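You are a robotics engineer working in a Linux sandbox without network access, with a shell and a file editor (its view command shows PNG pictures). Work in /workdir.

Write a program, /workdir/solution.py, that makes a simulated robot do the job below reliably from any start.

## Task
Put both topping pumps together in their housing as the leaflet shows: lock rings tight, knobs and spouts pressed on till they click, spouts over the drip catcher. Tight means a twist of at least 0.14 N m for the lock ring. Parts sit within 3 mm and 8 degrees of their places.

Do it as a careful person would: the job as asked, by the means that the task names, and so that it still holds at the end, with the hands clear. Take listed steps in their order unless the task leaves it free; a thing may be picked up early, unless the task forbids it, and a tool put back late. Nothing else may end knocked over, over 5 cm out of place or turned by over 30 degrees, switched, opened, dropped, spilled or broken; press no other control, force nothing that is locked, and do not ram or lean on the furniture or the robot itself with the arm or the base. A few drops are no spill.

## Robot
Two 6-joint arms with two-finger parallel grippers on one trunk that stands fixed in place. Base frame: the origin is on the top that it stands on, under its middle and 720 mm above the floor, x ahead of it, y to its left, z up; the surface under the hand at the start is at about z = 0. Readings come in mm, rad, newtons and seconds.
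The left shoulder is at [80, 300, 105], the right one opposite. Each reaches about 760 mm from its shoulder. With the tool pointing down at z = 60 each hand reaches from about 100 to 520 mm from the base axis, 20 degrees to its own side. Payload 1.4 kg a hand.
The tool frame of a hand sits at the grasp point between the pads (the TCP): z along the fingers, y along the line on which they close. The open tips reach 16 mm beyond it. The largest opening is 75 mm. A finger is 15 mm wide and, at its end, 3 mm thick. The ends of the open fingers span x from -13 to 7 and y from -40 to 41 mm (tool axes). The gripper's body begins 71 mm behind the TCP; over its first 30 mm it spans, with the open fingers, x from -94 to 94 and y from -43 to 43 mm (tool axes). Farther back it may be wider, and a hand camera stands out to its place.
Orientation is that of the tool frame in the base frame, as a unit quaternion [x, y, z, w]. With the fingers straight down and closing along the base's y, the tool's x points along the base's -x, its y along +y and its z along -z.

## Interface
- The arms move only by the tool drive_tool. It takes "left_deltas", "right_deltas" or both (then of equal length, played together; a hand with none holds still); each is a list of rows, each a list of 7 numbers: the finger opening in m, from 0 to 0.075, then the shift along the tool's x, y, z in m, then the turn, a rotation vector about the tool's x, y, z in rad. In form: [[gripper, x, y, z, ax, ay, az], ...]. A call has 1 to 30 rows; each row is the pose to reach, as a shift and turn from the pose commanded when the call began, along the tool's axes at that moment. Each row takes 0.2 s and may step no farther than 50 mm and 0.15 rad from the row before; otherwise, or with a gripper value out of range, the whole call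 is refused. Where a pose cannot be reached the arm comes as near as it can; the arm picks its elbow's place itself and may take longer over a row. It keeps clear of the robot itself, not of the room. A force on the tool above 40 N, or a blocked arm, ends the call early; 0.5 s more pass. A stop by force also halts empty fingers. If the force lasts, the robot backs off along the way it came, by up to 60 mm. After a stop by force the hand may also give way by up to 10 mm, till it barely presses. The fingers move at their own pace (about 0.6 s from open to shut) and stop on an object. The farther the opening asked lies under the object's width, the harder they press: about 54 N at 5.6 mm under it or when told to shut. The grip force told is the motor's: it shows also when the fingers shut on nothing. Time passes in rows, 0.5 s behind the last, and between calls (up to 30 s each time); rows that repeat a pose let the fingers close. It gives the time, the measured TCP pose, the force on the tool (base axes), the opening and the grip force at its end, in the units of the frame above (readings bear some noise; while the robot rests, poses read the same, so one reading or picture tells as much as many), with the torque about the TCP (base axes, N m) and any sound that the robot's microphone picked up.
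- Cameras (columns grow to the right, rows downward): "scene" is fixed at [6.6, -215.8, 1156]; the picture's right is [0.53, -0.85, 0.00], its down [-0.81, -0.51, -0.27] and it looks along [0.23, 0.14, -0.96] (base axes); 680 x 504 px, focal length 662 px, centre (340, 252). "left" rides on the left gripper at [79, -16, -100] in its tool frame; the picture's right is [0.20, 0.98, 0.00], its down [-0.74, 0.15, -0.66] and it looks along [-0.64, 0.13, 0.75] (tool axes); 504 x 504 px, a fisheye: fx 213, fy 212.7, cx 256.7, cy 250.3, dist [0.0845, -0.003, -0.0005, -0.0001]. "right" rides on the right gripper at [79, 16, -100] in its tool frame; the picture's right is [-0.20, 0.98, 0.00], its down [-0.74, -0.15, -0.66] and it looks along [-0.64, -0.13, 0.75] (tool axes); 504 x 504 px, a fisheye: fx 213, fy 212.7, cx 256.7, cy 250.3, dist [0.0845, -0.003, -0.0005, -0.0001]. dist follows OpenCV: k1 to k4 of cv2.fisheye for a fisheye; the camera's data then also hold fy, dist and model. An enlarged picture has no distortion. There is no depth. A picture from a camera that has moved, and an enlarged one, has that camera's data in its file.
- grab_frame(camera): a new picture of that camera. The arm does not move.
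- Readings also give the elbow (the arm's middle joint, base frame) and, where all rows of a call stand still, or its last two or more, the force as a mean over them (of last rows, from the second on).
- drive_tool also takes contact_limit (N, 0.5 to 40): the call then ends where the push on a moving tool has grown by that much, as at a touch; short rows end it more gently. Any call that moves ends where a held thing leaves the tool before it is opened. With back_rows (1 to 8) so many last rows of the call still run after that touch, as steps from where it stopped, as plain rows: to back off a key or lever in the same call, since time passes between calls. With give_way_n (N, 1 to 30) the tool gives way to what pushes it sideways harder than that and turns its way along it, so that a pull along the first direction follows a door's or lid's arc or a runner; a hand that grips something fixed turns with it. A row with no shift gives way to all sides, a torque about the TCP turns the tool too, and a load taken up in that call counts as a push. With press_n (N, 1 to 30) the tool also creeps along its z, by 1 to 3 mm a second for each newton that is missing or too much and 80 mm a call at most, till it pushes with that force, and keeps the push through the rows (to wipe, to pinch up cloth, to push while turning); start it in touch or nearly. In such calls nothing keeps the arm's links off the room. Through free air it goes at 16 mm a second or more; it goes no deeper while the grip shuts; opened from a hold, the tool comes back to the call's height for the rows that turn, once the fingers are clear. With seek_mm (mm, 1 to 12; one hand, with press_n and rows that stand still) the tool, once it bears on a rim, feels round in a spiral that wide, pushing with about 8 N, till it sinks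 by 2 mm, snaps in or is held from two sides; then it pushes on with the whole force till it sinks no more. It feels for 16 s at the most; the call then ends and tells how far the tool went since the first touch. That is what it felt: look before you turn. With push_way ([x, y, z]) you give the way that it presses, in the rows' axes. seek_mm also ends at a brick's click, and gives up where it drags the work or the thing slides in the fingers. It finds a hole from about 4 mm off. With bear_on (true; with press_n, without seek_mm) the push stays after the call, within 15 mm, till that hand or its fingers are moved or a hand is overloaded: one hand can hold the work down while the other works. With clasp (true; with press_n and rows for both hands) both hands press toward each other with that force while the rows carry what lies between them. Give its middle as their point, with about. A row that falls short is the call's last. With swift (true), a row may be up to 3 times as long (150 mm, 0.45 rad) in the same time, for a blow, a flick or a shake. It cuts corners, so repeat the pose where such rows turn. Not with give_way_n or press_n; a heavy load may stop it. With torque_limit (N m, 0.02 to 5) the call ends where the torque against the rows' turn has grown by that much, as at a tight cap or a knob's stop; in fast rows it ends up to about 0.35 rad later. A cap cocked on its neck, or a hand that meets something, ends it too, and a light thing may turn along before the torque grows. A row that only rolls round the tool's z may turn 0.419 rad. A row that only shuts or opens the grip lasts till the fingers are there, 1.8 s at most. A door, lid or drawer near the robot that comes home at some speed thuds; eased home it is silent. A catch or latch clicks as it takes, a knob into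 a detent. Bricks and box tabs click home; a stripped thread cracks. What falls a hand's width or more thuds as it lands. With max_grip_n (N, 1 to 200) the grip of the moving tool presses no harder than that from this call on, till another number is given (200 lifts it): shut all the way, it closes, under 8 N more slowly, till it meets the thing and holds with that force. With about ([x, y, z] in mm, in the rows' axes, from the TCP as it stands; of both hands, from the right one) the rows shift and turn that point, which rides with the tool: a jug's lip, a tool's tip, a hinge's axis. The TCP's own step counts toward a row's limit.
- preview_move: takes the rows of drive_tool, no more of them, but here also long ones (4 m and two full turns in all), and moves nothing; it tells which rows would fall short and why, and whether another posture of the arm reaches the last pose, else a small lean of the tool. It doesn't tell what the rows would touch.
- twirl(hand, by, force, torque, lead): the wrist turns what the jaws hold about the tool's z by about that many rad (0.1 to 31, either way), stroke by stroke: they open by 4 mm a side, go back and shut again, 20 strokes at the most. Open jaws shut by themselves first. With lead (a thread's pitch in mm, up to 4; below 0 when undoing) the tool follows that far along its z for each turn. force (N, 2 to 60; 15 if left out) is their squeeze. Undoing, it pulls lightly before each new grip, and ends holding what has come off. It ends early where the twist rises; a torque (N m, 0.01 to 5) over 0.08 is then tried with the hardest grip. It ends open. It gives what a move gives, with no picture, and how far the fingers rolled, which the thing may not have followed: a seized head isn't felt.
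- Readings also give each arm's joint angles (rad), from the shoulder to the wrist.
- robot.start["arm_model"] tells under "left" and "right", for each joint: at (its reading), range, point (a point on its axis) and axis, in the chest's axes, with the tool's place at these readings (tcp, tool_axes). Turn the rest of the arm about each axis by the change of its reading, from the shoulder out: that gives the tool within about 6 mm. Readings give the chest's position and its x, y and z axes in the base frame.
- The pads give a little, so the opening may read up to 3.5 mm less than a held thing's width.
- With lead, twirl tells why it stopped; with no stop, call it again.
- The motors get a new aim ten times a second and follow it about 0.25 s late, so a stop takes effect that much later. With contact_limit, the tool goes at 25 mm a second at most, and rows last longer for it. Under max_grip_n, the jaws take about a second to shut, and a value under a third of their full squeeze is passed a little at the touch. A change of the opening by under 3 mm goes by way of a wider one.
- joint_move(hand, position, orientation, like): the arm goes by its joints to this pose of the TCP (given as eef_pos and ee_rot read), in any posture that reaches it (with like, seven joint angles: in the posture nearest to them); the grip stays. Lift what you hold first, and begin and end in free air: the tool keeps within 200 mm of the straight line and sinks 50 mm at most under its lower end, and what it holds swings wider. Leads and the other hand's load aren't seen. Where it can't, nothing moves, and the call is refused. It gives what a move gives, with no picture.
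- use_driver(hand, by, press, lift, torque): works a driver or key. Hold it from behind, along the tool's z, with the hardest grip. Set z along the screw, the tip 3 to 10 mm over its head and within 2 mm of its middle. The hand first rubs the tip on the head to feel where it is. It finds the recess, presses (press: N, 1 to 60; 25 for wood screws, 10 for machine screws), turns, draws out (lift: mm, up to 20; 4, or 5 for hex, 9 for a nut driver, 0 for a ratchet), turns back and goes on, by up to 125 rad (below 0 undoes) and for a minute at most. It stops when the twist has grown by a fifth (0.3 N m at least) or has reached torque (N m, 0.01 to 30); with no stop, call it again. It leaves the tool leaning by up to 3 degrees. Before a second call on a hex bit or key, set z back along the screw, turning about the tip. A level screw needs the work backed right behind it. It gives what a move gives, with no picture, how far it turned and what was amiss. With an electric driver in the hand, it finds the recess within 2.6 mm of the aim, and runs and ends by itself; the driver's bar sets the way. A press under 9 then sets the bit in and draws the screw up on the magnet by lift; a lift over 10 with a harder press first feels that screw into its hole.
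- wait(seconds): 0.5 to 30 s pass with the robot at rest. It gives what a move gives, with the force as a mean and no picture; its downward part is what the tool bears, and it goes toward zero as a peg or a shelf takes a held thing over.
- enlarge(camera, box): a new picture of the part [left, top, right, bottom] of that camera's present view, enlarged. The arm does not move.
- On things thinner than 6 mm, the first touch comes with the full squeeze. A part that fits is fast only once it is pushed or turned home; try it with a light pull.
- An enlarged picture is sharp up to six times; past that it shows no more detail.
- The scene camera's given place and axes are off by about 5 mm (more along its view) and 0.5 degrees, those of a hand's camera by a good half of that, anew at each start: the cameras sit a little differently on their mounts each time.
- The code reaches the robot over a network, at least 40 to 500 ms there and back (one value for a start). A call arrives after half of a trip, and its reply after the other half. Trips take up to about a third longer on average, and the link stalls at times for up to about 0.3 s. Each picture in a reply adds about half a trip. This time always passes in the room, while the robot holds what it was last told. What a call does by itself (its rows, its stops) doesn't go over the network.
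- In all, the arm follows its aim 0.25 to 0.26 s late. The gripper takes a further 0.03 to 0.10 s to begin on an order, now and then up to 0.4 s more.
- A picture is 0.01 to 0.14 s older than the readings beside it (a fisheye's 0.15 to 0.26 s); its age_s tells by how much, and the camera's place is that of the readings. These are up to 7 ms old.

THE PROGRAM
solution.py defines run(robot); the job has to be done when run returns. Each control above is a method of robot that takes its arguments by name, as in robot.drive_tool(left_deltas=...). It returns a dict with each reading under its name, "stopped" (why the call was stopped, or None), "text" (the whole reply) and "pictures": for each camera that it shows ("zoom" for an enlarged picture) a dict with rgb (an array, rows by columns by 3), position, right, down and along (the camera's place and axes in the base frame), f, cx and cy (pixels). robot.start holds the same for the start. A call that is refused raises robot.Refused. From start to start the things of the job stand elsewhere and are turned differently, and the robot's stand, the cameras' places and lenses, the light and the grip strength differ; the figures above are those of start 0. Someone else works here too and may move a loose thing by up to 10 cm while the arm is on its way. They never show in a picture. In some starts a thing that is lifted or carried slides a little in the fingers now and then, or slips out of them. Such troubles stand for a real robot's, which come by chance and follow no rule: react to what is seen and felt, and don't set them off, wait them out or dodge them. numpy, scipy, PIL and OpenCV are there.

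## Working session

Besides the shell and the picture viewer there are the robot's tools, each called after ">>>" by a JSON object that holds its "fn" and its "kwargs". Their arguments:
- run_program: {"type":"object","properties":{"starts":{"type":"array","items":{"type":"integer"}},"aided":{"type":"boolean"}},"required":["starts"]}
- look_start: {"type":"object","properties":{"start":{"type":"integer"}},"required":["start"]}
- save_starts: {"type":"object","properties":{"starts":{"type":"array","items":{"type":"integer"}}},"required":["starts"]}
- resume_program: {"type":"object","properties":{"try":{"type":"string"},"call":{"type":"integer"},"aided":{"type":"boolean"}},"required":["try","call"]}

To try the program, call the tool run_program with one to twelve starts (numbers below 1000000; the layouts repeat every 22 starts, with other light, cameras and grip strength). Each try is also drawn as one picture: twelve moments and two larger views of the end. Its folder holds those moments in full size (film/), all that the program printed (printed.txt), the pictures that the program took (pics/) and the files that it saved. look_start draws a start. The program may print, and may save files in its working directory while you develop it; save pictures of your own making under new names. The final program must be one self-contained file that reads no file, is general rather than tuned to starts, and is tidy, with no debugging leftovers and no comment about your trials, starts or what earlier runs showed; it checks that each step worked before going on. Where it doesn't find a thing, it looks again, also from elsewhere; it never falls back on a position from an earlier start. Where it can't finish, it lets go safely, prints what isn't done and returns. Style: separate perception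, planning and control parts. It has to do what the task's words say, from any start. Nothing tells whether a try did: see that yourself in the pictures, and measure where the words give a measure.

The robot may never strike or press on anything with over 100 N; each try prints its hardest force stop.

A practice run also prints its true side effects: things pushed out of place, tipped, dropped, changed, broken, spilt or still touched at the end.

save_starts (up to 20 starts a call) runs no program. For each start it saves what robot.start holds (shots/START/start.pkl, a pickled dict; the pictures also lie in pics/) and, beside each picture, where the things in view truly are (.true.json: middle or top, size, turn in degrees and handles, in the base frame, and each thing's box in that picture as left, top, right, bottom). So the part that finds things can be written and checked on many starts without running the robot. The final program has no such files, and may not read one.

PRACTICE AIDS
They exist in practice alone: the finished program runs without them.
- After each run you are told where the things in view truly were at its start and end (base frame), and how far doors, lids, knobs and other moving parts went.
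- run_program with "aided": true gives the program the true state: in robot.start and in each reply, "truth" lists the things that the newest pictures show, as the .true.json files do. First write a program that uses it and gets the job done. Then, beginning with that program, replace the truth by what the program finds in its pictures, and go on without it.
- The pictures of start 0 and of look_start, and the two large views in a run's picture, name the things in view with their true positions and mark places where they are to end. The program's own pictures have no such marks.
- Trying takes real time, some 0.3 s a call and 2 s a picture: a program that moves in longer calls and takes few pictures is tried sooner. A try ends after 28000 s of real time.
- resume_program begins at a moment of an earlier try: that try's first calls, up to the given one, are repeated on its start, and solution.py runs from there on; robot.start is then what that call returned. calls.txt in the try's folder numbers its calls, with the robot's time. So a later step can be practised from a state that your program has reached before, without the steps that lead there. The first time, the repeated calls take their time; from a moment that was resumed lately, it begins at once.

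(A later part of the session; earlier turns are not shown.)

```bash
cd /workdir && wc -l src/* && cat src/0_models.py
```

```text
  294 src/0_models.py
  622 src/1_perception.py
  413 src/2_planning.py
  112 src/3_control.py
  406 src/4_task.py
 1847 total
"""Puts two topping pumps together in their housing.

The file has five parts:
  MODELS      rigid motions, the arms' kinematics and the shapes of the things
  PERCEPTION  a small network finds marks (corners, tips, mouths) in each picture; one adjustment over
              all pictures places the things and calibrates the cameras and the arms
  PLANNING    grasps, set-downs for a new grip, and paths that keep clear of everything
  CONTROL     the calls to the robot
  TASK        the leaflet's steps, each one checked before the next
The network's weights stand at the end. Lengths are in mm and angles in rad.
"""
import base64
import heapq
import lzma
from dataclasses import dataclass, field
from functools import cache

import cv2
import numpy as np
from scipy.linalg import block_diag
from scipy.spatial.transform import Rotation

# ======================================================================================================
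# MODELS
# ======================================================================================================

inv, norm, PI = np.linalg.inv, np.linalg.norm, np.pi
X, Y, Z = 0, 1, 2
UP = np.array([0.0, 0.0, 1.0])


def unit(v):
    return v / (norm(v, axis=-1, keepdims=True) + 1e-12)


def rigid(rotation=np.eye(3), position=(0, 0, 0)):
    """A 4 x 4 pose, or a stack of them."""
    rotation, position = np.asarray(rotation), np.asarray(position)
    pose = np.zeros(np.broadcast_shapes(rotation.shape[:-2], position.shape[:-1]) + (4, 4))
    pose[..., :3, :3], pose[..., :3, 3], pose[..., 3, 3] = rotation, position, 1
    return pose


def shift(x=0.0, y=0.0, z=0.0):
    return rigid(position=np.stack(np.broadcast_arrays(x, y, z), -1))


def turn(axis, angle):
    pose = rigid(position=np.zeros(np.shape(angle) + (3,)))
    i, j = (axis + 1) % 3, (axis + 2) % 3
    pose[..., i, i] = pose[..., j, j] = np.cos(angle)
    pose[..., j, i], pose[..., i, j] = np.sin(angle), -np.sin(angle)
    return pose


def to_pose(step):
    """The pose for a shift and a rotation vector, six numbers in all."""
    return rigid(Rotation.from_rotvec(step[..., 3:]).as_matrix(), step[..., :3])


def to_step(pose):
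    return np.concatenate([pose[..., :3, 3], Rotation.from_matrix(pose[..., :3, :3]).as_rotvec()], -1)


def nudged(pose, step):
    """The pose after a step in base axes, turning about its own origin."""
    return rigid(to_pose(step)[..., :3, :3] @ pose[:3, :3], pose[:3, 3] + step[..., :3])


def step_between(start, end):
    """The step for which nudged(start, step) is end."""
    return to_step(rigid(end[..., :3, :3] @ start[:3, :3].T, end[..., :3, 3] - start[:3, 3]))


def carry(pose, points):
    """Points (n x 3) taken through a pose, or through each of a stack."""
    return points @ np.swapaxes(pose[..., :3, :3], -1, -2) + pose[..., None, :3, 3]


def divided(path, parts):
    """A path with each leg cut into so many parts."""
    return np.vstack([np.linspace(a, b, parts, endpoint=False) for a, b in zip(path, path[1:])] + [path[-1]])


def levelling(direction):
    """The shortest turn that brings a direction upright."""
    axis = np.cross(direction, UP) + [1e-9, 0, 0]
    return to_pose(np.r_[0, 0, 0, axis / norm(axis) * np.arctan2(norm(axis), direction[Z])])


def lean(pose):
    """The angle between a pose's z and the vertical."""
    return np.arccos(np.clip(pose[..., Z, Z], -1, 1))


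# ---- The arms

HANDS = ("left", "right")
OTHER = {"left": "right", "right": "left"}
MIRROR = {"left": -1, "right": 1}
SHOULDER = {"left": np.array([60, 300, 105.1]), "right": np.array([60, -300, 105.1])}
LINKS = [(Y, (20, 0, 0)), (Y, (0, 0, 264)), (Y, (-60, 0, 245)), (X, (0, 0, 74)), (Z, (0, 0, 0))]
WRIST_TO_TCP = np.array([44, 0, 166.35])
JOINT_RANGE = {"left": np.array([[-3.02, -1.536, 0.035, -1.536, -1.536, -2.059],
                                 [2.58, 2.059, 3.054, 1.536, 1.536, 2.059]]),
               "right": np.array([[-2.58, -1.536, 0.035, -1.536, -1.536, -2.059],
                                  [3.02, 2.059, 3.054, 1.536, 1.536, 2.059]])}
JOINT_AXES = [Z] + [axis for axis, _ in LINKS]
JOINT_STIFFNESS = np.array([80, 80, 80, 10, 10, 10]) * 1e3   # N mm per rad
FULL_OPENING = 75.0


def mirrored(hand, joints):
    """Joint angles of the right arm, or their mirror image for the left one."""
    side = MIRROR[hand]
    return np.asarray(joints, float) * [side, 1, 1, 1, side, side]


def link_poses(hand, joints, flaws=np.eye(4)):
    """The poses of the six links and of the tool; flaws tell how each sits amiss on the one before."""
    seats = rigid(position=[SHOULDER[hand], *(offset for _, offset in LINKS), WRIST_TO_TCP]) @ flaws
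    poses = [np.eye(4)]
    for i, axis in enumerate(JOINT_AXES):
        poses.append(poses[-1] @ seats[..., i, :, :] @ turn(axis, joints[..., i]))
    return poses[1:] + [poses[-1] @ seats[..., 6, :, :]]


def tool_pose(hand, joints):
    return link_poses(hand, joints)[-1]


def joint_give(hand, joints, force):
    """How far the soft joints give under a force at the TCP."""
    *links, tool = link_poses(hand, joints)
    return np.stack([np.cross(link[..., :3, axis], (tool - link)[..., :3, 3]) @ force
                     for link, axis in zip(links, JOINT_AXES)], -1) / JOINT_STIFFNESS


def solve_joints(hand, tool):
    """Joint angles for tool poses, with the elbow up; NaN beyond reach."""
    wrist = tool[..., :3, 3] - tool[..., :3, :3] @ WRIST_TO_TCP - SHOULDER[hand]
    swing = np.arctan2(wrist[..., Y], wrist[..., X])
    local = turn(Z, -swing) @ tool
    pitch = np.arctan2(local[..., X, Z], local[..., Z, Z]) % (2 * PI)
    out = np.hypot(wrist[..., X], wrist[..., Y]) - 20 - 74 * np.sin(pitch)
    up = wrist[..., Z] - 74 * np.cos(pitch)
    upper, fore = 264, np.hypot(245, 60)
    with np.errstate(invalid="ignore"):
        bend = np.arccos((out ** 2 + up ** 2 - upper ** 2 - fore ** 2) / (2 * upper * fore))
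    shoulder = np.arctan2(out, up) - np.arctan2(fore * np.sin(bend), upper + fore * np.cos(bend))
    elbow = bend + np.arctan2(60, 245)
    return np.stack([swing, shoulder, elbow, pitch - shoulder - elbow, np.arcsin(np.clip(-local[..., Y, Z], -1, 1)),
                     np.arctan2(local[..., Y, X], local[..., Y, Y])], -1)


def joint_room(hand, joints):
    """How far the tightest joint is from the end of its range; below zero where it is out of reach."""
    low, high = JOINT_RANGE[hand]
    return np.nan_to_num(np.minimum(joints - low, high - joints).min(-1), nan=-1)


# ---- The things. Each has its origin at its foot and z up; the front (tray, socket, nozzle) is at -y.

def block(x0, x1, y0, y1, z0, z1, rounding=0.0):
    """A solid: its middle, its half sizes and the radius of its upright edges."""
    return [(x0 + x1) / 2, (y0 + y1) / 2, (z0 + z1) / 2, abs(x1 - x0) / 2, (y1 - y0) / 2, (z1 - z0) / 2, rounding]


def post(radius, z0, z1, x=0.0, y=0.0):
    return block(x - radius, x + radius, y - radius, y + radius, z0, z1, radius)


def tub(x, y, height, wall):
    """The floor and the walls of an open box."""
    return ([block(-x, x, -y, y, 0, wall, 3.5), block(2 - x, x - 2, y - wall, y, 0, height),
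             block(2 - x, x - 2, -y, wall - y, 0, height)]
            + [block(side * x, side * (x - wall), 2 - y, y - 2, 0, height) for side in (-1, 1)])


def solid_distance(points, solids):
    """The distance from each point to the nearest of these solids; below zero inside."""
    solids = solids.astype("f4")[..., None]
    x, y, z = (abs(points[:, i].astype("f4") - solids[:, i]) - solids[:, 3 + i] for i in (X, Y, Z))

    def corner(a, b):
        return np.sqrt(np.maximum(a, 0) ** 2 + np.maximum(b, 0) ** 2) + np.minimum(np.maximum(a, b), 0)

    return corner(corner(x + solids[:, 6], y + solids[:, 6]) - solids[:, 6], z).min(0)


def corners(name, x, ys, z):
    return [(name, (side * x, y, z)) for side in (-1, 1) for y in ys]


MARKS = ["ball", "spring end", "rod tip", "piston", "ring top", "ring foot", "brown cap", "knob foot", "red cap",
         "stub", "collar", "first bend", "second bend", "nozzle", "neck", "socket", "barrel foot", "lid front",
         "lid back", "jar rim", "jar foot", "catcher corner", "outer corner", "inner corner", "tray corner",
         "brown label", "red label", "board corner", "cup", "ball seat", "spring peg", "plunger seat", "spout seat",
         "spout rest", "step 1", "step 4", "step 7", "step 10", "plan view", "fingertip"]


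class Shape:
    """A kind of thing: the marks seen on it, its solids, and the directions that are up when it rests.

    symmetry tells how many turns about z look alike (0: all). A flat thing never leaves the table's plane."""

    def __init__(self, count, marks, solids, rests=((0, 0, 1),), symmetry=1, flat=False):
        self.count, self.symmetry, self.flat = count, symmetry, flat
        self.mark_ids = np.array([MARKS.index(name) for name, _ in marks])
        self.marks = np.array([point for _, point in marks], float)
        self.solids = np.array(solids, float)
        self.rests = unit(np.array(rests, float))
        around = turn(Z, (np.arange(16) + 0.01) * PI / 8)[:, :2, X]
        self.hull = np.vstack([s[:3] + np.c_[np.sign(around) * (s[3:5] - s[6]) + around * s[6], np.full(16, z)]
                               for s in self.solids for z in (-s[5], s[5])])
        self.middle = (self.hull.min(0) + self.hull.max(0)) / 2
        self.radius = norm(self.hull - self.middle, axis=1).max()

    def nearest_rest(self, pose):
        """The resting direction that is most nearly up at this pose, in base axes."""
        rests = self.rests
        if self.symmetry == 0:
            rests = carry(turn(Z, np.arctan2(pose[Z, Y], pose[Z, X])), rests)
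        rests = rests @ pose[:3, :3].T
        return rests[rests[:, Z].argmax()]


def board_shape(side):
    holders = [("cup", -48, 91, 22, 30), ("ball seat", -88, -112, 9, 12), ("spring peg", -34, -112, 8, 24),
               ("plunger seat", 26, -112, 18, 13), ("spout seat", 88, -48, 10, 20), ("spout rest", 88, -110, 13, 43)]
    return Shape(1, corners("board corner", 109, (-139, 139), 7.5) + [(n, (side * x, y, z)) for n, x, y, _, z in holders],
                 [block(-110, 110, -140, 140, 0, 8)] + [post(r, 8, z + 1, side * x, y) for _, x, y, r, z in holders],
                 flat=True)


def knob_shape(cap):
    return Shape(1, [(cap, (0, 0, 26)), ("knob foot", (0, 0, 0))], [post(9, 0, 12), post(18, 12, 25)],
                 rests=[(0, 0, 1), (1, 0, 0), (0, 0, -1)], symmetry=0)


SHAPES = {
    "housing": Shape(1, corners("outer corner", 100, (-33.7, 99), 82) + corners("inner corner", 82.2, (-24, 88.9), 82)
                     + corners("tray corner", 100, (-99,), 10.7)
                     + [("brown label", (-51.9, -34, 57.1)), ("red label", (51.9, -34, 57.1))],
                     [block(-100, 100, -33.7, 99, 0, 82), block(-100, 100, -99, -33.7, 0, 10.7)], flat=True),
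    "left board": board_shape(-1),
    "right board": board_shape(1),
    "leaflet": Shape(1, [("step 1", (-201.4, 76, 236.9)), ("step 4", (201.4, 76, 236.9)), ("step 7", (2, 19.8, 159.6)),
                         ("step 10", (-99.3, -37.2, 81.4)), ("plan view", (103.4, -35.5, 83.7))],
                     [block(-212, 212, -97 + z * 0.728, 100, 0, z + 12) for z in range(0, 265, 12)], flat=True),
    "jar": Shape(2, corners("jar rim", 27.3, (-53.3, 53.3), 100) + corners("jar foot", 27.5, (-53.7, 53.7), 0.5),
                 tub(29, 55, 100, 2.2), rests=[(0, 0, 1), (1, 0, 0), (-1, 0, 0)], symmetry=2),
    "body": Shape(2, [("neck", (0, 0, 114)), ("socket", (0, -54.3, 102)), ("barrel foot", (0, 0, 0))]
                  + corners("lid front", 31, (-73.1,), 90.5) + corners("lid back", 31, (41,), 90.5),
                  [post(16.7, 0, 114), block(-31, 31, -73.1, 41, 88, 90.5), block(-26, 26, -68, 36, 81, 88),
                   post(9.4, 90, 102, y=-54.3), block(-4.5, 4.5, -59, 0, 37, 81)]),
    "ball": Shape(2, [("ball", (0, 0, 8))], [post(5, 0, 16), post(8, 3, 13)], symmetry=0),
    "spring": Shape(2, [("spring end", (0, 0, 1)), ("spring end", (0, 0, 69))], [post(11.8, 0, 70)],
                    rests=[(0, 0, 1), (1, 0, 0)], symmetry=0),
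    "plunger": Shape(2, [("rod tip", (0, 0, 84)), ("piston", (0, 0, 11.8))], [post(12.5, 0, 12), post(5, 12, 84)],
                     rests=[(0, 0, 1), (1, 0, -0.105)], symmetry=0),
    "ring": Shape(2, [("ring top", (0, 0, 17.6)), ("ring foot", (0, 0, 0))], [post(23.5, 0, 17.6)],
                  rests=[(0, 0, 1), (1, 0, 0), (0, 0, -1)], symmetry=0),
    "brown knob": knob_shape("brown cap"),
    "red knob": knob_shape("red cap"),
    "spout": Shape(2, [("stub", (0, 0, 0)), ("collar", (0, 0, 17.6)), ("first bend", (0, 0, 48.3)),
                       ("second bend", (0, -62.1, 48.3)), ("nozzle", (0, -62.1, 29.2))],
                   [post(4.5, 0, 11), post(8.5, 10.6, 24.6), post(6, 24, 48), block(-6, 6, -63, 1, 42.3, 54.3),
                    post(6, 29.2, 48, y=-62.1)], rests=[(1, 0.01, -0.1), (-1, 0.01, -0.1)]),
    "catcher": Shape(1, corners("catcher corner", 88.3, (-24.3, 24.3), 19), tub(90, 26, 19, 2), symmetry=2),
}


@dataclass(eq=False)
class Thing:
    kind: str
    pose: np.ndarray
    since: int = 0               # the first picture that shows it where it is now
    belief: tuple = None         # (pose, spread): what is known of its place without pictures
    fitted: bool = False         # it has been put into the housing
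    hand: str = None             # the hand that holds it
    in_hand: np.ndarray = None   # its pose in that hand's tool frame
    width: float = 0.0           # between the fingers that hold it
    failed_grasps: list = field(default_factory=list)

    @property
    def shape(self):
        return SHAPES[self.kind]

    @property
    def middle(self):
        return self.pose[:3, :3] @ self.shape.middle + self.pose[:3, 3]
```

```bash
cd /workdir && sed -n 1,330p src/1_perception.py
```

```text
# ======================================================================================================
# PERCEPTION
# ======================================================================================================

class Detector:
    """A U-shaped network that finds the marks in a picture that is free of local stretch."""

    LAYERS = [(3, 12, 16), (3, 64, 32), (3, 32, 48), (1, 192, 64), (3, 64, 32), (3, 32, 64), (1, 256, 64),
              (3, 64, 48), (3, 48, 64), (1, 256, 48), (3, 48, 32), (3, 32, 48), (1, 48, 256), (3, 64, 48),
              (3, 48, 64), (1, 64, 256), (3, 64, 32), (3, 32, 64), (3, 64, 32), (3, 32, 64), (1, 64, 192),
              (3, 48, 32), (3, 32, 48), (1, 48, 96), (1, 96, len(MARKS)), (1, 96, 4 * len(MARKS))]

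    def __init__(self):
        data, at, self.layers = lzma.decompress(base64.b64decode(WEIGHTS)), 0, []
        for size, inputs, outputs in self.LAYERS:
            count = size * size * inputs * outputs
            scale, bias = np.frombuffer(data, "<f4", 2 * outputs, at).reshape(2, -1)
            weights = np.frombuffer(data, "i1", count, at + 8 * outputs).reshape(-1, outputs)
            self.layers.append((size, weights * scale, bias))
            at += 8 * outputs + count

    def features(self, rgb):
        layers = iter(self.layers)

        def linear(x):
            size, weights, bias = next(layers)
            h, w = x.shape[:2]
            if size == 3:
                padded = np.pad(x, ((1, 1), (1, 1), (0, 0)))
                x = np.lib.stride_tricks.sliding_window_view(padded, (3, 3, x.shape[2]))
            return (x.reshape(h * w, -1) @ weights + bias).reshape(h, w, -1)

        def layer(x):
            return np.maximum(linear(x), 0)

        def refine(x):
            return x + linear(layer(x / np.sqrt((x * x).mean(2, keepdims=True) + 0.05)))

        def fold(x):
            h, w = x.shape[0] // 2, x.shape[1] // 2
            return x.reshape(h, 2, w, -1).swapaxes(1, 2).reshape(h, w, -1)

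        def unfold(x):
            h, w = x.shape[:2]
            return x.reshape(h, w, 2, -1).swapaxes(1, 2).reshape(2 * h, 2 * w, -1)

        fine = layer(layer(fold(layer(fold((np.sqrt(rgb.astype("f4") / 255 + 0.03) - 0.7) * 4)))))
        middle = refine(linear(fold(fine)))
        coarse = refine(linear(fold(middle)))
        coarse = refine(coarse + unfold(linear(refine(linear(fold(coarse))))))
        middle = refine(refine(middle + unfold(linear(coarse))))
        fine = fine + unfold(linear(middle))
        features = layer(fine + linear(layer(fine)))
        return features, linear(features)

    def find(self, rgb):
        """For each mark seen: its number, pixel, pixel error, mm per pixel and likelihood."""
        features, heat = self.features(np.pad(rgb, ((0, -rgb.shape[0] % 32), (0, -rgb.shape[1] % 32), (0, 0)), "edge"))
        heat = 1 / (1 + np.exp(-heat.clip(-30, 30)))
        mass = heat[1:, 1:] + heat[1:, :-1] + heat[:-1, 1:] + heat[:-1, :-1]
        row, column, mark = np.nonzero((mass > 0.2) & (mass == cv2.dilate(mass, np.ones((3, 3)))))
        rows, columns = row[:, None] + [0, 0, 1, 1], column[:, None] + [0, 1, 0, 1]
        _, weights, bias = self.layers[-1]
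        out = (features[rows, columns] @ weights + bias).reshape(-1, 4, len(MARKS), 4)[np.arange(len(mark)), :, mark]
        out[..., :2] += np.stack([columns, rows], -1)
        total = mass[row, column, mark]
        out = (out * heat[rows, columns, mark[:, None], None]).sum(1) / total[:, None]
        return mark, out[:, :2] * 4 + 1.5, 0.05 + np.exp(out[:, 2]), np.exp(out[:, 3]), np.minimum(total, 1)


SIGHTING = np.dtype([("mark", int), ("view", int), ("origin", float, 3), ("ray", float, 3), ("blur", float),
                     ("range", float), ("trust", float)])


def camera_pose(picture):
    axes = np.array([picture["right"], picture["down"], picture["along"]]).T
    return rigid(Rotation.from_matrix(axes).as_matrix(), picture["position"])


def lens_radius(picture, angle):
    """How far from the picture's centre, in focal lengths, a ray at this angle to the axis lands."""
    if picture.get("model") == "fisheye":
        return angle * (1 + sum(k * angle ** (2 * i + 2) for i, k in enumerate(picture["dist"])))
    return np.tan(np.minimum(angle, 1.5))


def lens(picture):
    return np.array([picture["f"], picture.get("fy", picture["f"])]), np.array([picture["cx"], picture["cy"]]) - 0.5


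def pixels_of(picture, points):
    focal, centre = lens(picture)
    angle = np.arctan2(norm(points[..., :2], axis=-1), points[..., Z])
    return centre + focal * unit(points[..., :2]) * lens_radius(picture, angle)[..., None]


def rays_of(picture, pixels):
    focal, centre = lens(picture)
    plane, angles = (pixels - centre) / focal, np.linspace(0, 1.5, 1500)
    angle = np.interp(norm(plane, axis=-1), lens_radius(picture, angles), angles)[..., None]
    return np.concatenate([unit(plane) * np.sin(angle), np.cos(angle)], -1)


def in_picture(picture, points, border=0):
    pixels = pixels_of(picture, points)
    inside = (pixels > border) & (pixels < np.array(picture["rgb"].shape[1::-1]) - 1 - border)
    return inside.all(-1) & (unit(points)[..., Z] > 0.45 + border / 250)


def unstretched(picture):
    """The picture as a stereographic fisheye would show it, so that a ball is round everywhere."""
    if picture.get("model") == "fisheye":
        return picture
    height, width = picture["rgb"].shape[:2]
    out = dict(picture, model="fisheye", dist=[1 / 12, 1 / 120])
    outline = pixels_of(out, rays_of(picture, np.mgrid[0:width:9j, 0:height:9j].reshape(2, -1).T))
    out["cx"], out["cy"] = [picture["cx"], picture["cy"]] - outline.min(0)
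    grid = np.stack(np.meshgrid(*[np.arange(int(n)) for n in np.ptp(outline, axis=0)]), -1)
    out["rgb"] = cv2.remap(picture["rgb"], pixels_of(picture, rays_of(out, grid)).astype("f4"), None,
                           cv2.INTER_CUBIC, borderMode=cv2.BORDER_REPLICATE)
    return out


class View:
    """One picture: its marks as rays, and where the camera stood."""

    def __init__(self, number, camera, picture, detector, joints, opening):
        self.number, self.camera, self.picture = number, camera, picture
        self.joints, self.opening = joints, opening
        self.given = self.pose = camera_pose(picture)
        self.own = np.zeros(6)   # what the calibration leaves unexplained, in standard deviations
        self.matches = {}        # thing -> (its marks, their sightings)
        round_picture = unstretched(picture)
        mark, pixel, error, scale, trust = detector.find(round_picture["rgb"])
        seen = np.zeros(len(mark), SIGHTING)
        seen["mark"], seen["view"], seen["trust"], seen["ray"] = mark, number, trust, rays_of(round_picture, pixel)
        pixel_angle = (1 + seen["ray"][:, Z]) / 2 / picture["f"]
        seen["blur"], seen["range"] = 1.6 * error * pixel_angle / np.sqrt(trust), scale / pixel_angle
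        self.seen = seen[in_picture(picture, seen["ray"], 4)]

    def sightings(self, of=None):
        """In base axes: the marks that no thing accounts for, and those of the given one."""
        free = np.ones(len(self.seen), bool)
        for thing, (_, sightings) in self.matches.items():
            free[sightings] = thing is of
        return placed(self.seen[free], self.pose)

    def covers(self, point):
        return in_picture(self.picture, carry(inv(self.pose), point[None]), 15)[0]


def placed(sightings, pose):
    sightings = sightings.copy()
    sightings["origin"], sightings["ray"] = carry(pose, sightings["origin"]), sightings["ray"] @ pose[:3, :3].T
    return sightings


def agreement(points, sightings, slack):
    """From 0 to 1: how well each point lies on its sighting's ray, at the distance that its size suggests."""
    offset = points - sightings["origin"]
    along = np.maximum((offset * sightings["ray"]).sum(-1), 1)
    aside = ((offset ** 2).sum(-1) - along ** 2) / (slack ** 2 + (2 * sightings["blur"] * along) ** 2)
    return np.exp(-0.5 * aside - 0.5 * (np.log(along / sightings["range"]) / 0.3) ** 4)


def lever(offsets):
    """How points at these offsets move under a small step of their frame (n x 3 x 6)."""
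    return np.concatenate([np.broadcast_to(np.eye(3), (len(offsets), 3, 3)), np.cross(offsets[:, None], np.eye(3))], -1)


def ray_errors(points, sightings, slack=0.0):
    """The matrices that weigh a point's distance from its ray, less for strays, and those distances."""
    offset, ray = points - sightings["origin"], sightings["ray"]
    spread = np.sqrt((sightings["blur"] * norm(offset, axis=1)) ** 2 + 0.25 ** 2 + slack ** 2)
    weigh = (np.eye(3) - ray[:, :, None] * ray[:, None]) / spread[:, None, None]
    weigh /= np.sqrt(1 + ((weigh @ offset[..., None]) ** 2).sum(1, keepdims=True) / 5)
    return weigh, (weigh @ offset[..., None])[..., 0]


def best_pairs(points, marks, sightings, slack):
    """Points and sightings that are each other's best match, and how well they agree."""
    if not len(sightings) or not len(points):
        return np.zeros(0, int), np.zeros(0, int), np.zeros(0)
    table = agreement(points[:, None], sightings, slack) * (marks[:, None] == sightings["mark"])
    i, j = np.nonzero((table > 0.05) & (table == table.max(0)) & (table == table.max(1, keepdims=True)))
    return i, j, table[i, j]


def fit_pose(shape, pose, sightings, prior, slacks=(8, 8, 5, 3, 2, 1.5, 1.5)):
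    """Fits a thing to sightings, with prior(pose) giving further equations. Gives the pose and its support."""
    sightings = sightings[np.isin(sightings["mark"], shape.mark_ids)]
    by_view = [sightings[sightings["view"] == view] for view in np.unique(sightings["view"])]
    support = 0.0
    for slack in slacks:
        points, (rows, values), support = carry(pose, shape.marks), prior(pose), 0.0
        for seen in by_view:
            i, j, agree = best_pairs(points, shape.mark_ids, seen, slack)
            weigh, error = ray_errors(points[i], seen[j], (slack - 1.5) / 3)
            rows = np.vstack([rows, (weigh @ lever(points[i] - pose[:3, 3])).reshape(-1, 6)])
            values = np.r_[values, -error.ravel()]
            support += agree @ seen["trust"][j]
        pose = nudged(pose, np.linalg.solve(rows.T @ rows + np.diag([1e-3] * 3 + [2] * 3), rows.T @ values))
    return pose, support


def near_to(expected, spread):
    """The prior that a pose lies within the given spreads of the expected one."""
    return lambda pose: (np.diag(1 / np.array(spread)), step_between(pose, expected) / spread)


def gripped(tool, in_hand):
    """The prior of a held part: it sits in the fingers as before, unless it is clearly seen to have slid."""
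    def prior(pose):
        implied = pose @ inv(in_hand)
        error = to_step(inv(tool) @ implied)
        rows = np.kron(np.eye(2), tool[:3, :3].T) @ np.vstack([lever((implied - pose)[None, :3, 3])[0], np.eye(6)[3:]])
        spread = np.hypot([2, 1, 2, 0.015, 0.03, 0.02], error / 2)
        return rows / spread[:, None], -error / spread
    return prior


class SceneCamera:
    """How the fixed camera differs from its given place."""
    SPREAD = np.array([8, 8, 12, 0.012, 0.012, 0.012])

    def __init__(self):
        self.values = np.zeros(6)

    def pose(self, view, values, own):
        return view.given @ to_pose((values + 0.002 * own) * self.SPREAD)


class HandCamera:
    """How an arm and its camera differ from their readings."""
    SPREAD = np.array([[0.02, 0.02, 0.02, 0.04, 0.04, 0.04],       # each joint's zero,
                       [0.01, 0.01, 0.01, 0.01, 0.01, 0.01],       # the error that grows with its angle,
                       [0.0, 0.1, 0.1, 0.1, 0.1, 0.1],             # and its sag;
                       [3, 3, 3, 0.007, 0.007, 0.007],             # the seats of the camera,
                       [5, 5, 4, 0.006, 0.006, 0.006]]             # of the shoulder,
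                      + [[0.5] * 3 + [0.002] * 3] * 6)             # and of the other links and the tool
    PLAY = np.array([0.0015, 0.0015, 0.0015, 0.003, 0.003, 0.003])
    MIDDLE = np.array([0, 0.3, 1.5, 1.0, 0, 0])

    def __init__(self, hand, mount):
        self.hand, self.given_mount, self.values = hand, mount, np.zeros(self.SPREAD.size)

    def errors(self, values):
        return values.reshape(values.shape[:-1] + (-1, 6)) * self.SPREAD

    @property
    def mount(self):
        return self.given_mount @ to_pose(self.errors(self.values)[3])

    def links(self, joints, values=None, own=0):
        """Where the links and the tool truly are at these readings."""
        errors = self.errors(self.values if values is None else values)
        zero, growth, sag = np.moveaxis(errors[..., :3, :], -2, 0)
        true = joints + zero + growth * (joints - self.MIDDLE) + sag * self.burden(joints) + own * self.PLAY
        flaws = to_pose(errors[..., 4:, :].reshape(-1, 6)).reshape(errors.shape[:-2] + (7, 4, 4))
        return link_poses(self.hand, true, flaws)

    @staticmethod
    def burden(joints):
        """The arm's own weight on each joint, to scale."""
        upper, fore, hand = np.moveaxis(np.cumsum(joints[..., 1:4], -1), -1, 0)
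        wrist = np.sin(hand) * (0.5 + 0.5 * np.cos(joints[..., 4]))
        elbow = wrist + 3.5 * np.sin(fore - 0.24)
        return np.stack([0 * hand, (elbow + 6 * np.sin(upper)) / 80, elbow / 80, wrist / 10,
                         0.05 * np.cos(hand) * np.sin(joints[..., 4]), 0 * hand], -1)

    def pose(self, view, values, own):
        return self.links(view.joints, values, own)[-1] @ self.given_mount @ to_pose(self.errors(values)[..., 3, :])

    def fingertip_equations(self, view):
        """What the fingertips in a view tell about the camera's seat."""
        tips = np.outer([-1, 1], [0, view.opening / 2 + 1.2, 0]) + [0, 0, 16]
        seen = placed(view.seen, self.mount)
        i, j, _ = best_pairs(tips, np.full(2, MARKS.index("fingertip")), seen, 3)
        weigh, error = ray_errors(tips[i], seen[j], 1)
        rows = np.zeros((3 * len(i),) + self.SPREAD.shape)
        slopes = -weigh @ lever(tips[i] - self.mount[:3, 3]) @ np.kron(np.eye(2), self.mount[:3, :3])
        rows[:, 3] = slopes.reshape(-1, 6) * self.SPREAD[3]
        return rows.reshape(-1, self.SPREAD.size), -error.ravel()

    def solve(self, tools):
        """The readings at which the tool truly has these poses."""
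        joints = wanted = solve_joints(self.hand, tools)
        for _ in range(3):
            joints = joints + wanted - solve_joints(self.hand, self.links(joints)[-1])
        return joints


class Equations:
    """Normal equations in the steps of several unknowns, each known by a key."""

    def __init__(self, sizes):
        self.sizes, total = dict(sizes), sum(sizes.values())
        self.normal, self.pull = np.zeros((total, total)), np.zeros(total)

    def columns(self, keys):
        ends = dict(zip(self.sizes, np.cumsum(list(self.sizes.values()))))
        return np.concatenate([np.arange(ends[key] - self.sizes[key], ends[key]) for key in keys])

    def extended(self, keys):
        """A copy with a further pose among its unknowns for each key."""
        other, n = Equations(self.sizes | dict.fromkeys(keys, 6)), len(self.pull)
        other.normal[:n, :n], other.pull[:n] = self.normal, self.pull
        return other

    def add(self, keys, rows, values):
        columns = self.columns(keys)
        self.normal[np.ix_(columns, columns)] += rows.T @ rows
        self.pull[columns] += rows.T @ values

    def eliminate(self, key):
        """Takes an unknown out, and keeps what it tells about the others."""
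        gone, kept = self.columns([key]), self.columns([other for other in self.sizes if other is not key])
        tie = self.normal[np.ix_(gone, kept)]
        gain = np.linalg.solve(self.normal[np.ix_(gone, gone)] + 1e-4 * np.eye(6), tie).T
        self.normal, self.pull = self.normal[np.ix_(kept, kept)] - gain @ tie, self.pull[kept] - gain @ self.pull[gone]
        self.normal = (self.normal + self.normal.T) / 2
        del self.sizes[key]


class World:
    """All that the pictures have shown: where the things are, and where the cameras and hands truly were."""

    def __init__(self, mounts):
        self.detector = Detector()
        self.cameras = {"scene": SceneCamera(), **{hand: HandCamera(hand, mounts[hand]) for hand in HANDS}}
```

```bash
cd /workdir && sed -n 330,622p src/1_perception.py
```

```text
        self.cameras = {"scene": SceneCamera(), **{hand: HandCamera(hand, mounts[hand]) for hand in HANDS}}
        self.doubt = {name: np.eye(len(camera.values)) for name, camera in self.cameras.items()}
        self.memory = Equations({name: len(camera.values) for name, camera in self.cameras.items()})
        self.things, self.views, self.count = [], [], 0
        self.random = np.random.default_rng(0)

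    def all(self, kind):
        return [thing for thing in self.things if thing.kind == kind]

    def missing(self):
        return [kind for kind, shape in SHAPES.items() if len(self.all(kind)) < shape.count]

    def add_view(self, camera, picture, joints=None, opening=None):
        view = View(self.count, camera, picture, self.detector, joints, opening)
        self.count += 1
        self.views.append(view)
        self.register(view)
        return view

    def remember(self, keep=0):
        """Boils all but the newest views down to equations."""
        while len(self.views) > keep:
            view = self.views.pop(0)
            self.memory = self.memory.extended([view])
            self.add_equations(self.memory, view, 0.3)
            self.memory.eliminate(view)

    def loosen(self, thing, pose=None, spread=None, since=None):
        """The thing has moved, or may have: earlier pictures no longer hold it. Without a spread it rests."""
        self.memory.add([thing], *self.prior(thing)(thing.pose))
        self.memory.eliminate(thing)
        self.memory = self.memory.extended([thing])
        thing.pose = thing.pose if pose is None else pose
        thing.belief = spread and (thing.pose, spread)
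        thing.since = self.count if since is None else since
        for view in self.views:
            view.matches.pop(thing, None)

    def forget(self, thing):
        self.loosen(thing)
        self.memory.eliminate(thing)
        self.things.remove(thing)

    def shelves(self):
        """The surfaces above the table that a part may lie on: each a pose and a solid."""
        return ([(board.pose, board.shape.solids[0]) for board in self.all("left board") + self.all("right board")]
                + [(body.pose, body.shape.solids[1]) for body in self.all("body") if body.fitted])

    def floor(self, points):
        """The height of what is under each point."""
        height = np.zeros(points.shape[:-1])
        for pose, solid in self.shelves():
            over = (abs(carry(inv(pose), points)[..., :2] - solid[:2]) < solid[3:5]).all(-1)
            height[over] = pose[Z, 3] + solid[Z] + solid[3 + Z]
        return height

    def resting(self, shape):
        """The prior of a loose thing: it touches what is under it, and mostly rests in one of its usual ways."""
        def prior(pose):
            hull = carry(pose, shape.hull)
            foot = hull[hull[:, Z] < hull[:, Z].min() + 1]
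            floors = self.floor(np.vstack([foot + (x, y, 0) for x in (-4, 4) for y in (-4, 4)])) * (not shape.flat)
            drops = floors - foot[:, Z].mean()
            rows = np.vstack([lever(foot - pose[:3, 3]).mean(0)[Z], np.eye(6)[3:5]])
            values = np.r_[drops[abs(drops).argmin()], np.cross(shape.nearest_rest(pose), UP)[:2]]
            tilt = 1e-4 if len(shape.marks) == 1 else np.hypot(0.008, norm(values[1:]) / 1.8)
            spread = np.array([0.02, 1e-4, 1e-4] if shape.flat else [np.hypot(0.5, values[0] / 1.8), tilt, tilt])
            return rows / spread[:, None], values / spread
        return prior

    def prior(self, thing):
        return near_to(*thing.belief) if thing.belief else self.resting(thing.shape)

    def landmarks(self, view):
        """The marks of all things that stood still since this view: owners, numbers, kinds of mark, places."""
        things = [thing for thing in self.things if thing.since <= view.number and not thing.hand]
        return (np.array([thing for thing in things for _ in thing.shape.marks], object),
                np.array([i for thing in things for i in range(len(thing.shape.marks))], int),
                np.array([mark for thing in things for mark in thing.shape.mark_ids], int),
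                np.vstack([carry(thing.pose, thing.shape.marks) for thing in things] + [np.zeros((0, 3))]))

    def locate(self, view):
        """Sets a view's pose from the calibration; gives its slopes by the shared and the view's own values."""
        camera = self.cameras[view.camera]
        values = np.r_[camera.values, view.own]
        values = np.vstack([values, values + 1e-4 * np.eye(len(values))])
        poses = camera.pose(view, values[:, :-6], values[:, -6:])
        view.pose = poses[0]
        return step_between(poses[0], poses[1:]).T / 1e-4

    def register(self, view):
        """Matches a view's marks to the known things, however unsure the camera's pose still is."""
        view.own, view.matches = np.zeros(6), {}
        slopes = self.locate(view)
        doubt = slopes[:, :-6] @ self.doubt[view.camera] @ slopes[:, :-6].T + 2 * slopes[:, -6:] @ slopes[:, -6:].T
        doubt += np.diag([1] * 3 + [1e-5] * 3)
        _, _, marks, points = self.landmarks(view)
        seen = view.sightings()
        i, j = np.nonzero(marks[:, None] == seen["mark"])
        levers = lever(points[i] - view.pose[:3, 3])
        near = agreement(points[i], seen[j], 1.3 * np.sqrt(np.einsum("nij,jk,nik->n", levers, doubt, levers))) > 0.1
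        points, seen, levers = points[i[near]], seen[j[near]], levers[near]
        if len(points) < 3:
            return
        weigh, error = ray_errors(points, seen, 1e3)
        rows = weigh @ levers
        normal, pull = 3e5 * np.swapaxes(rows, 1, 2) @ rows, 3e5 * np.einsum("nij,ni->nj", rows, error)
        picks = self.random.choice(len(points), (400, 3), p=seen["trust"] / seen["trust"].sum())
        steps = np.linalg.solve(normal[picks].sum(1) + inv(doubt), pull[picks].sum(1)[..., None])[..., 0]
        steps[0] = 0
        poses = nudged(view.pose, steps)
        votes = agreement(carry(view.pose @ inv(poses), points), seen, 2.5) @ seen["trust"]
        view.pose = poses[np.argmax(votes - 0.1 * ((steps @ inv(doubt)) * steps).sum(1))]
        self.match(view, 3)
        view.own = np.linalg.lstsq(slopes[:, -6:], step_between(poses[0], view.pose))[0]

    def match(self, view, slack=1.5):
        owners, numbers, marks, points = self.landmarks(view)
        i, j, _ = best_pairs(points, marks, placed(view.seen, view.pose), slack)
        view.matches = {thing: (numbers[i][owners[i] == thing], j[owners[i] == thing])
                        for thing in dict.fromkeys(owners[i])}

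    def adjust(self, rounds=3):
        """Bundle adjustment of the things, the calibration and each view, matching the marks anew each round."""
        for slack in np.linspace(1, 0, rounds):
            system = self.memory.extended(self.views)
            for name, camera in self.cameras.items():
                system.add([name], np.eye(len(camera.values)), -camera.values)
            for thing in self.things:
                system.add([thing], np.diag([0.01] * 3 + [1] * 3), np.zeros(6))
                if not thing.hand:
                    system.add([thing], *self.prior(thing)(thing.pose))
            for view in self.views:
                self.add_equations(system, view, slack)
            doubt = inv(system.normal)
            step = doubt @ system.pull
            self.memory.pull -= self.memory.normal @ step[:len(self.memory.pull)]
            for name, camera in self.cameras.items():
                columns = system.columns([name])
                camera.values, self.doubt[name] = camera.values + step[columns], doubt[np.ix_(columns, columns)]
            for thing in self.things:
                thing.pose = nudged(thing.pose, step[system.columns([thing])])
            for view in self.views:
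                view.own = view.own + step[system.columns([view])]
                self.locate(view)
                self.match(view, 1.5 + slack)

    def add_equations(self, system, view, slack):
        """A view's equations in its camera's values, its own, and the steps of the things that it shows."""
        system.add([view], np.eye(6), -view.own)
        if view.opening is not None:
            system.add([view.camera], *self.cameras[view.camera].fingertip_equations(view))
        if not view.matches:
            return
        slopes = self.locate(view)
        points = [carry(thing.pose, thing.shape.marks[i]) for thing, (i, _) in view.matches.items()]
        seen = placed(view.seen[np.concatenate([j for _, j in view.matches.values()])], view.pose)
        weigh, error = ray_errors(np.vstack(points), seen, slack)
        by_thing = block_diag(*[lever(p - thing.pose[:3, 3]).reshape(-1, 6) for p, thing in zip(points, view.matches)])
        rows = np.concatenate([-lever(np.vstack(points) - view.pose[:3, 3]) @ slopes,
                               by_thing.reshape(len(seen), 3, -1)], -1)
        system.add([view.camera, view, *view.matches], (weigh @ rows).reshape(3 * len(seen), -1), -error.ravel())

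    def propose(self, kind, sightings):
        """The best place for a resting thing of this kind among these sightings, and its support."""
        shape = SHAPES[kind]
        sightings = sightings[np.isin(sightings["mark"], shape.mark_ids)]
        best = None, 0.0
        if sightings["trust"].sum() < enough_support(shape):
            return best
        turns, odds = trial_turns(kind)
        marks = carry(turns, shape.marks)
        heights = marks[..., Z] - carry(turns, shape.hull)[..., Z].min(1, keepdims=True)
        i, j = np.nonzero(shape.mark_ids[:, None] == sightings["mark"])
        groups = np.flatnonzero(np.diff(i, prepend=-1) | np.diff(sightings["view"][j], prepend=-1))
        seeds = sightings[sightings["ray"][:, Z] < -0.1]
        trials = []
        for seed in seeds[np.argsort(seeds["ray"][:, Z] - 3 * seeds["trust"])[:8]]:
            for level in {3.0, LID_LEVEL if self.floor(at_height(seed, np.array([LID_LEVEL + 10])))[0] > 50 else 3.0}:
                for k in np.flatnonzero(shape.mark_ids == seed["mark"]):
                    origins = at_height(seed, heights[:, k] + level) - marks[:, k]
                    agree = agreement(marks[:, i] + origins[:, None], sightings[j], 4 + shape.radius / 12)
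                    votes = np.maximum.reduceat(agree * sightings["trust"][j], groups, axis=1).sum(1)
                    votes *= odds * on_table(origins)
                    trials.append((votes.max(), shift(*origins[votes.argmax()]) @ turns[votes.argmax()]))
        for votes, pose in sorted(trials, key=lambda trial: -trial[0])[:3]:
            if votes > 0.4 * enough_support(shape):
                pose, support = fit_pose(shape, pose, sightings, self.resting(shape))
                if support > max(best[1] * 1.05, enough_support(shape)) and not self.occupied(shape, pose):
                    best = pose, support
        return best

    def occupied(self, shape, pose):
        """Whether a thing with this pose would lie within one of another kind."""
        middle = carry(pose, shape.middle[None])
        return any(solid_distance(carry(inv(other.pose), middle), other.shape.solids)[0] < (other.shape.radius < 80)
                   for other in self.things if other.shape is not shape and not (shape.flat or other.shape.flat))

    def discover(self, views, kinds=SHAPES):
        """Adds the things that are still missing, as far as these views show them."""
        for kind in kinds:
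            while kind in self.missing():
                pose, _ = self.propose(kind, sightings_in(views))
                if pose is None:
                    break
                self.things.append(Thing(kind, pose, views[0].number))
                self.memory = self.memory.extended(self.things[-1:])
                for view in views:
                    self.match(view, 3)

    def revise(self, views):
        """Follows the things that these views show somewhere else than before. Gives them."""
        moved = []
        for thing in self.things:
            if thing.fitted or thing.hand or not any(view.covers(thing.middle) for view in views):
                continue
            seen = sightings_in(views, thing)
            seen = seen[np.isin(seen["mark"], thing.shape.mark_ids)]
            seen = seen[norm(np.cross(thing.middle - seen["origin"], seen["ray"]), axis=1) < 130 + thing.shape.radius]
            to_beat = 1.5 * support_for(thing, views) + 0.3
            if seen["trust"].sum() < to_beat:
                continue
            pose, support = self.propose(thing.kind, seen)
            if support > to_beat and norm(carry(pose, thing.shape.middle[None]) - thing.middle) < 140:
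                motion = pose @ inv(thing.pose)
                for part in self.things:
                    if part.fitted and thing.kind == "housing":
                        self.loosen(part, motion @ part.pose, SEATED, views[0].number)
                self.loosen(thing, pose, since=views[0].number)
                moved.append(thing)
                for view in views:
                    self.match(view, 3)
        return moved

    def follow(self, part, views, prior):
        """Fits a part that is near where it is expected, though not on the table. Gives its support."""
        seen = sightings_in(views, part)
        near, near_support = fit_pose(part.shape, part.pose, seen, prior, (4, 4, 3, 2, 1.5, 1.5))
        far, far_support = fit_pose(part.shape, part.pose, seen, prior, (20, 20, 14, 10, 8, 5, 3, 2, 1.5, 1.5))
        part.pose = far if far_support > 1.3 * near_support + 0.5 else near
        for view in views:
            i, j, _ = best_pairs(carry(part.pose, part.shape.marks), part.shape.mark_ids, placed(view.seen, view.pose), 3)
            if part.hand:
                view.seen = np.delete(view.seen, j)
            self.match(view)
        return max(near_support, far_support)


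LID_LEVEL = 113.0
SEATED = (1.5, 1.5, 1.0, 0.01, 0.01, 0.02)   # the spread of a fitted part about its place


def sightings_in(views, of=None):
    return np.concatenate([view.sightings(of) for view in views])


def support_for(thing, views):
    """About how many of its marks these views show where they should be."""
    support = 0.0
    for view in views:
        seen = view.sightings(thing)
        _, j, agree = best_pairs(carry(thing.pose, thing.shape.marks), thing.shape.mark_ids, seen, 1.5)
        support += agree @ seen["trust"][j]
    return support


def at_height(sighting, heights):
    return sighting["origin"] + np.outer((heights - sighting["origin"][Z]) / sighting["ray"][Z], sighting["ray"])


def enough_support(shape):
    return min(0.65 * len(shape.marks), 2.2)


def on_table(points):
    return (points[..., X] > -150) & (points[..., X] < 700) & (abs(points[..., Y]) < 900)


@cache
def trial_turns(kind):
    """Orientations to try for a thing, and how much each is to be expected."""
    shape = SHAPES[kind]
    ups = list(shape.rests)
    if len(shape.marks) == 1:
        return np.eye(4)[None], np.ones(1)
    if not shape.flat:
        ups += [(turn(Z, side) @ turn(Y, tilt))[:3, Z] for tilt in (0.45, 0.9, 1.35, 1.8, 2.25)
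                for side in np.arange(1 if shape.symmetry == 0 else 10) * PI / 5]
    turns = turn(Z, np.arange(24) * PI / 12) @ np.array([levelling(up) for up in ups])[:, None]
    odds = [0.65 if i >= len(shape.rests) else 1 if up[Z] == ups[0][Z] else 0.8 for i, up in enumerate(ups)]
    return turns.reshape(-1, 4, 4), np.repeat(odds, 24)
```

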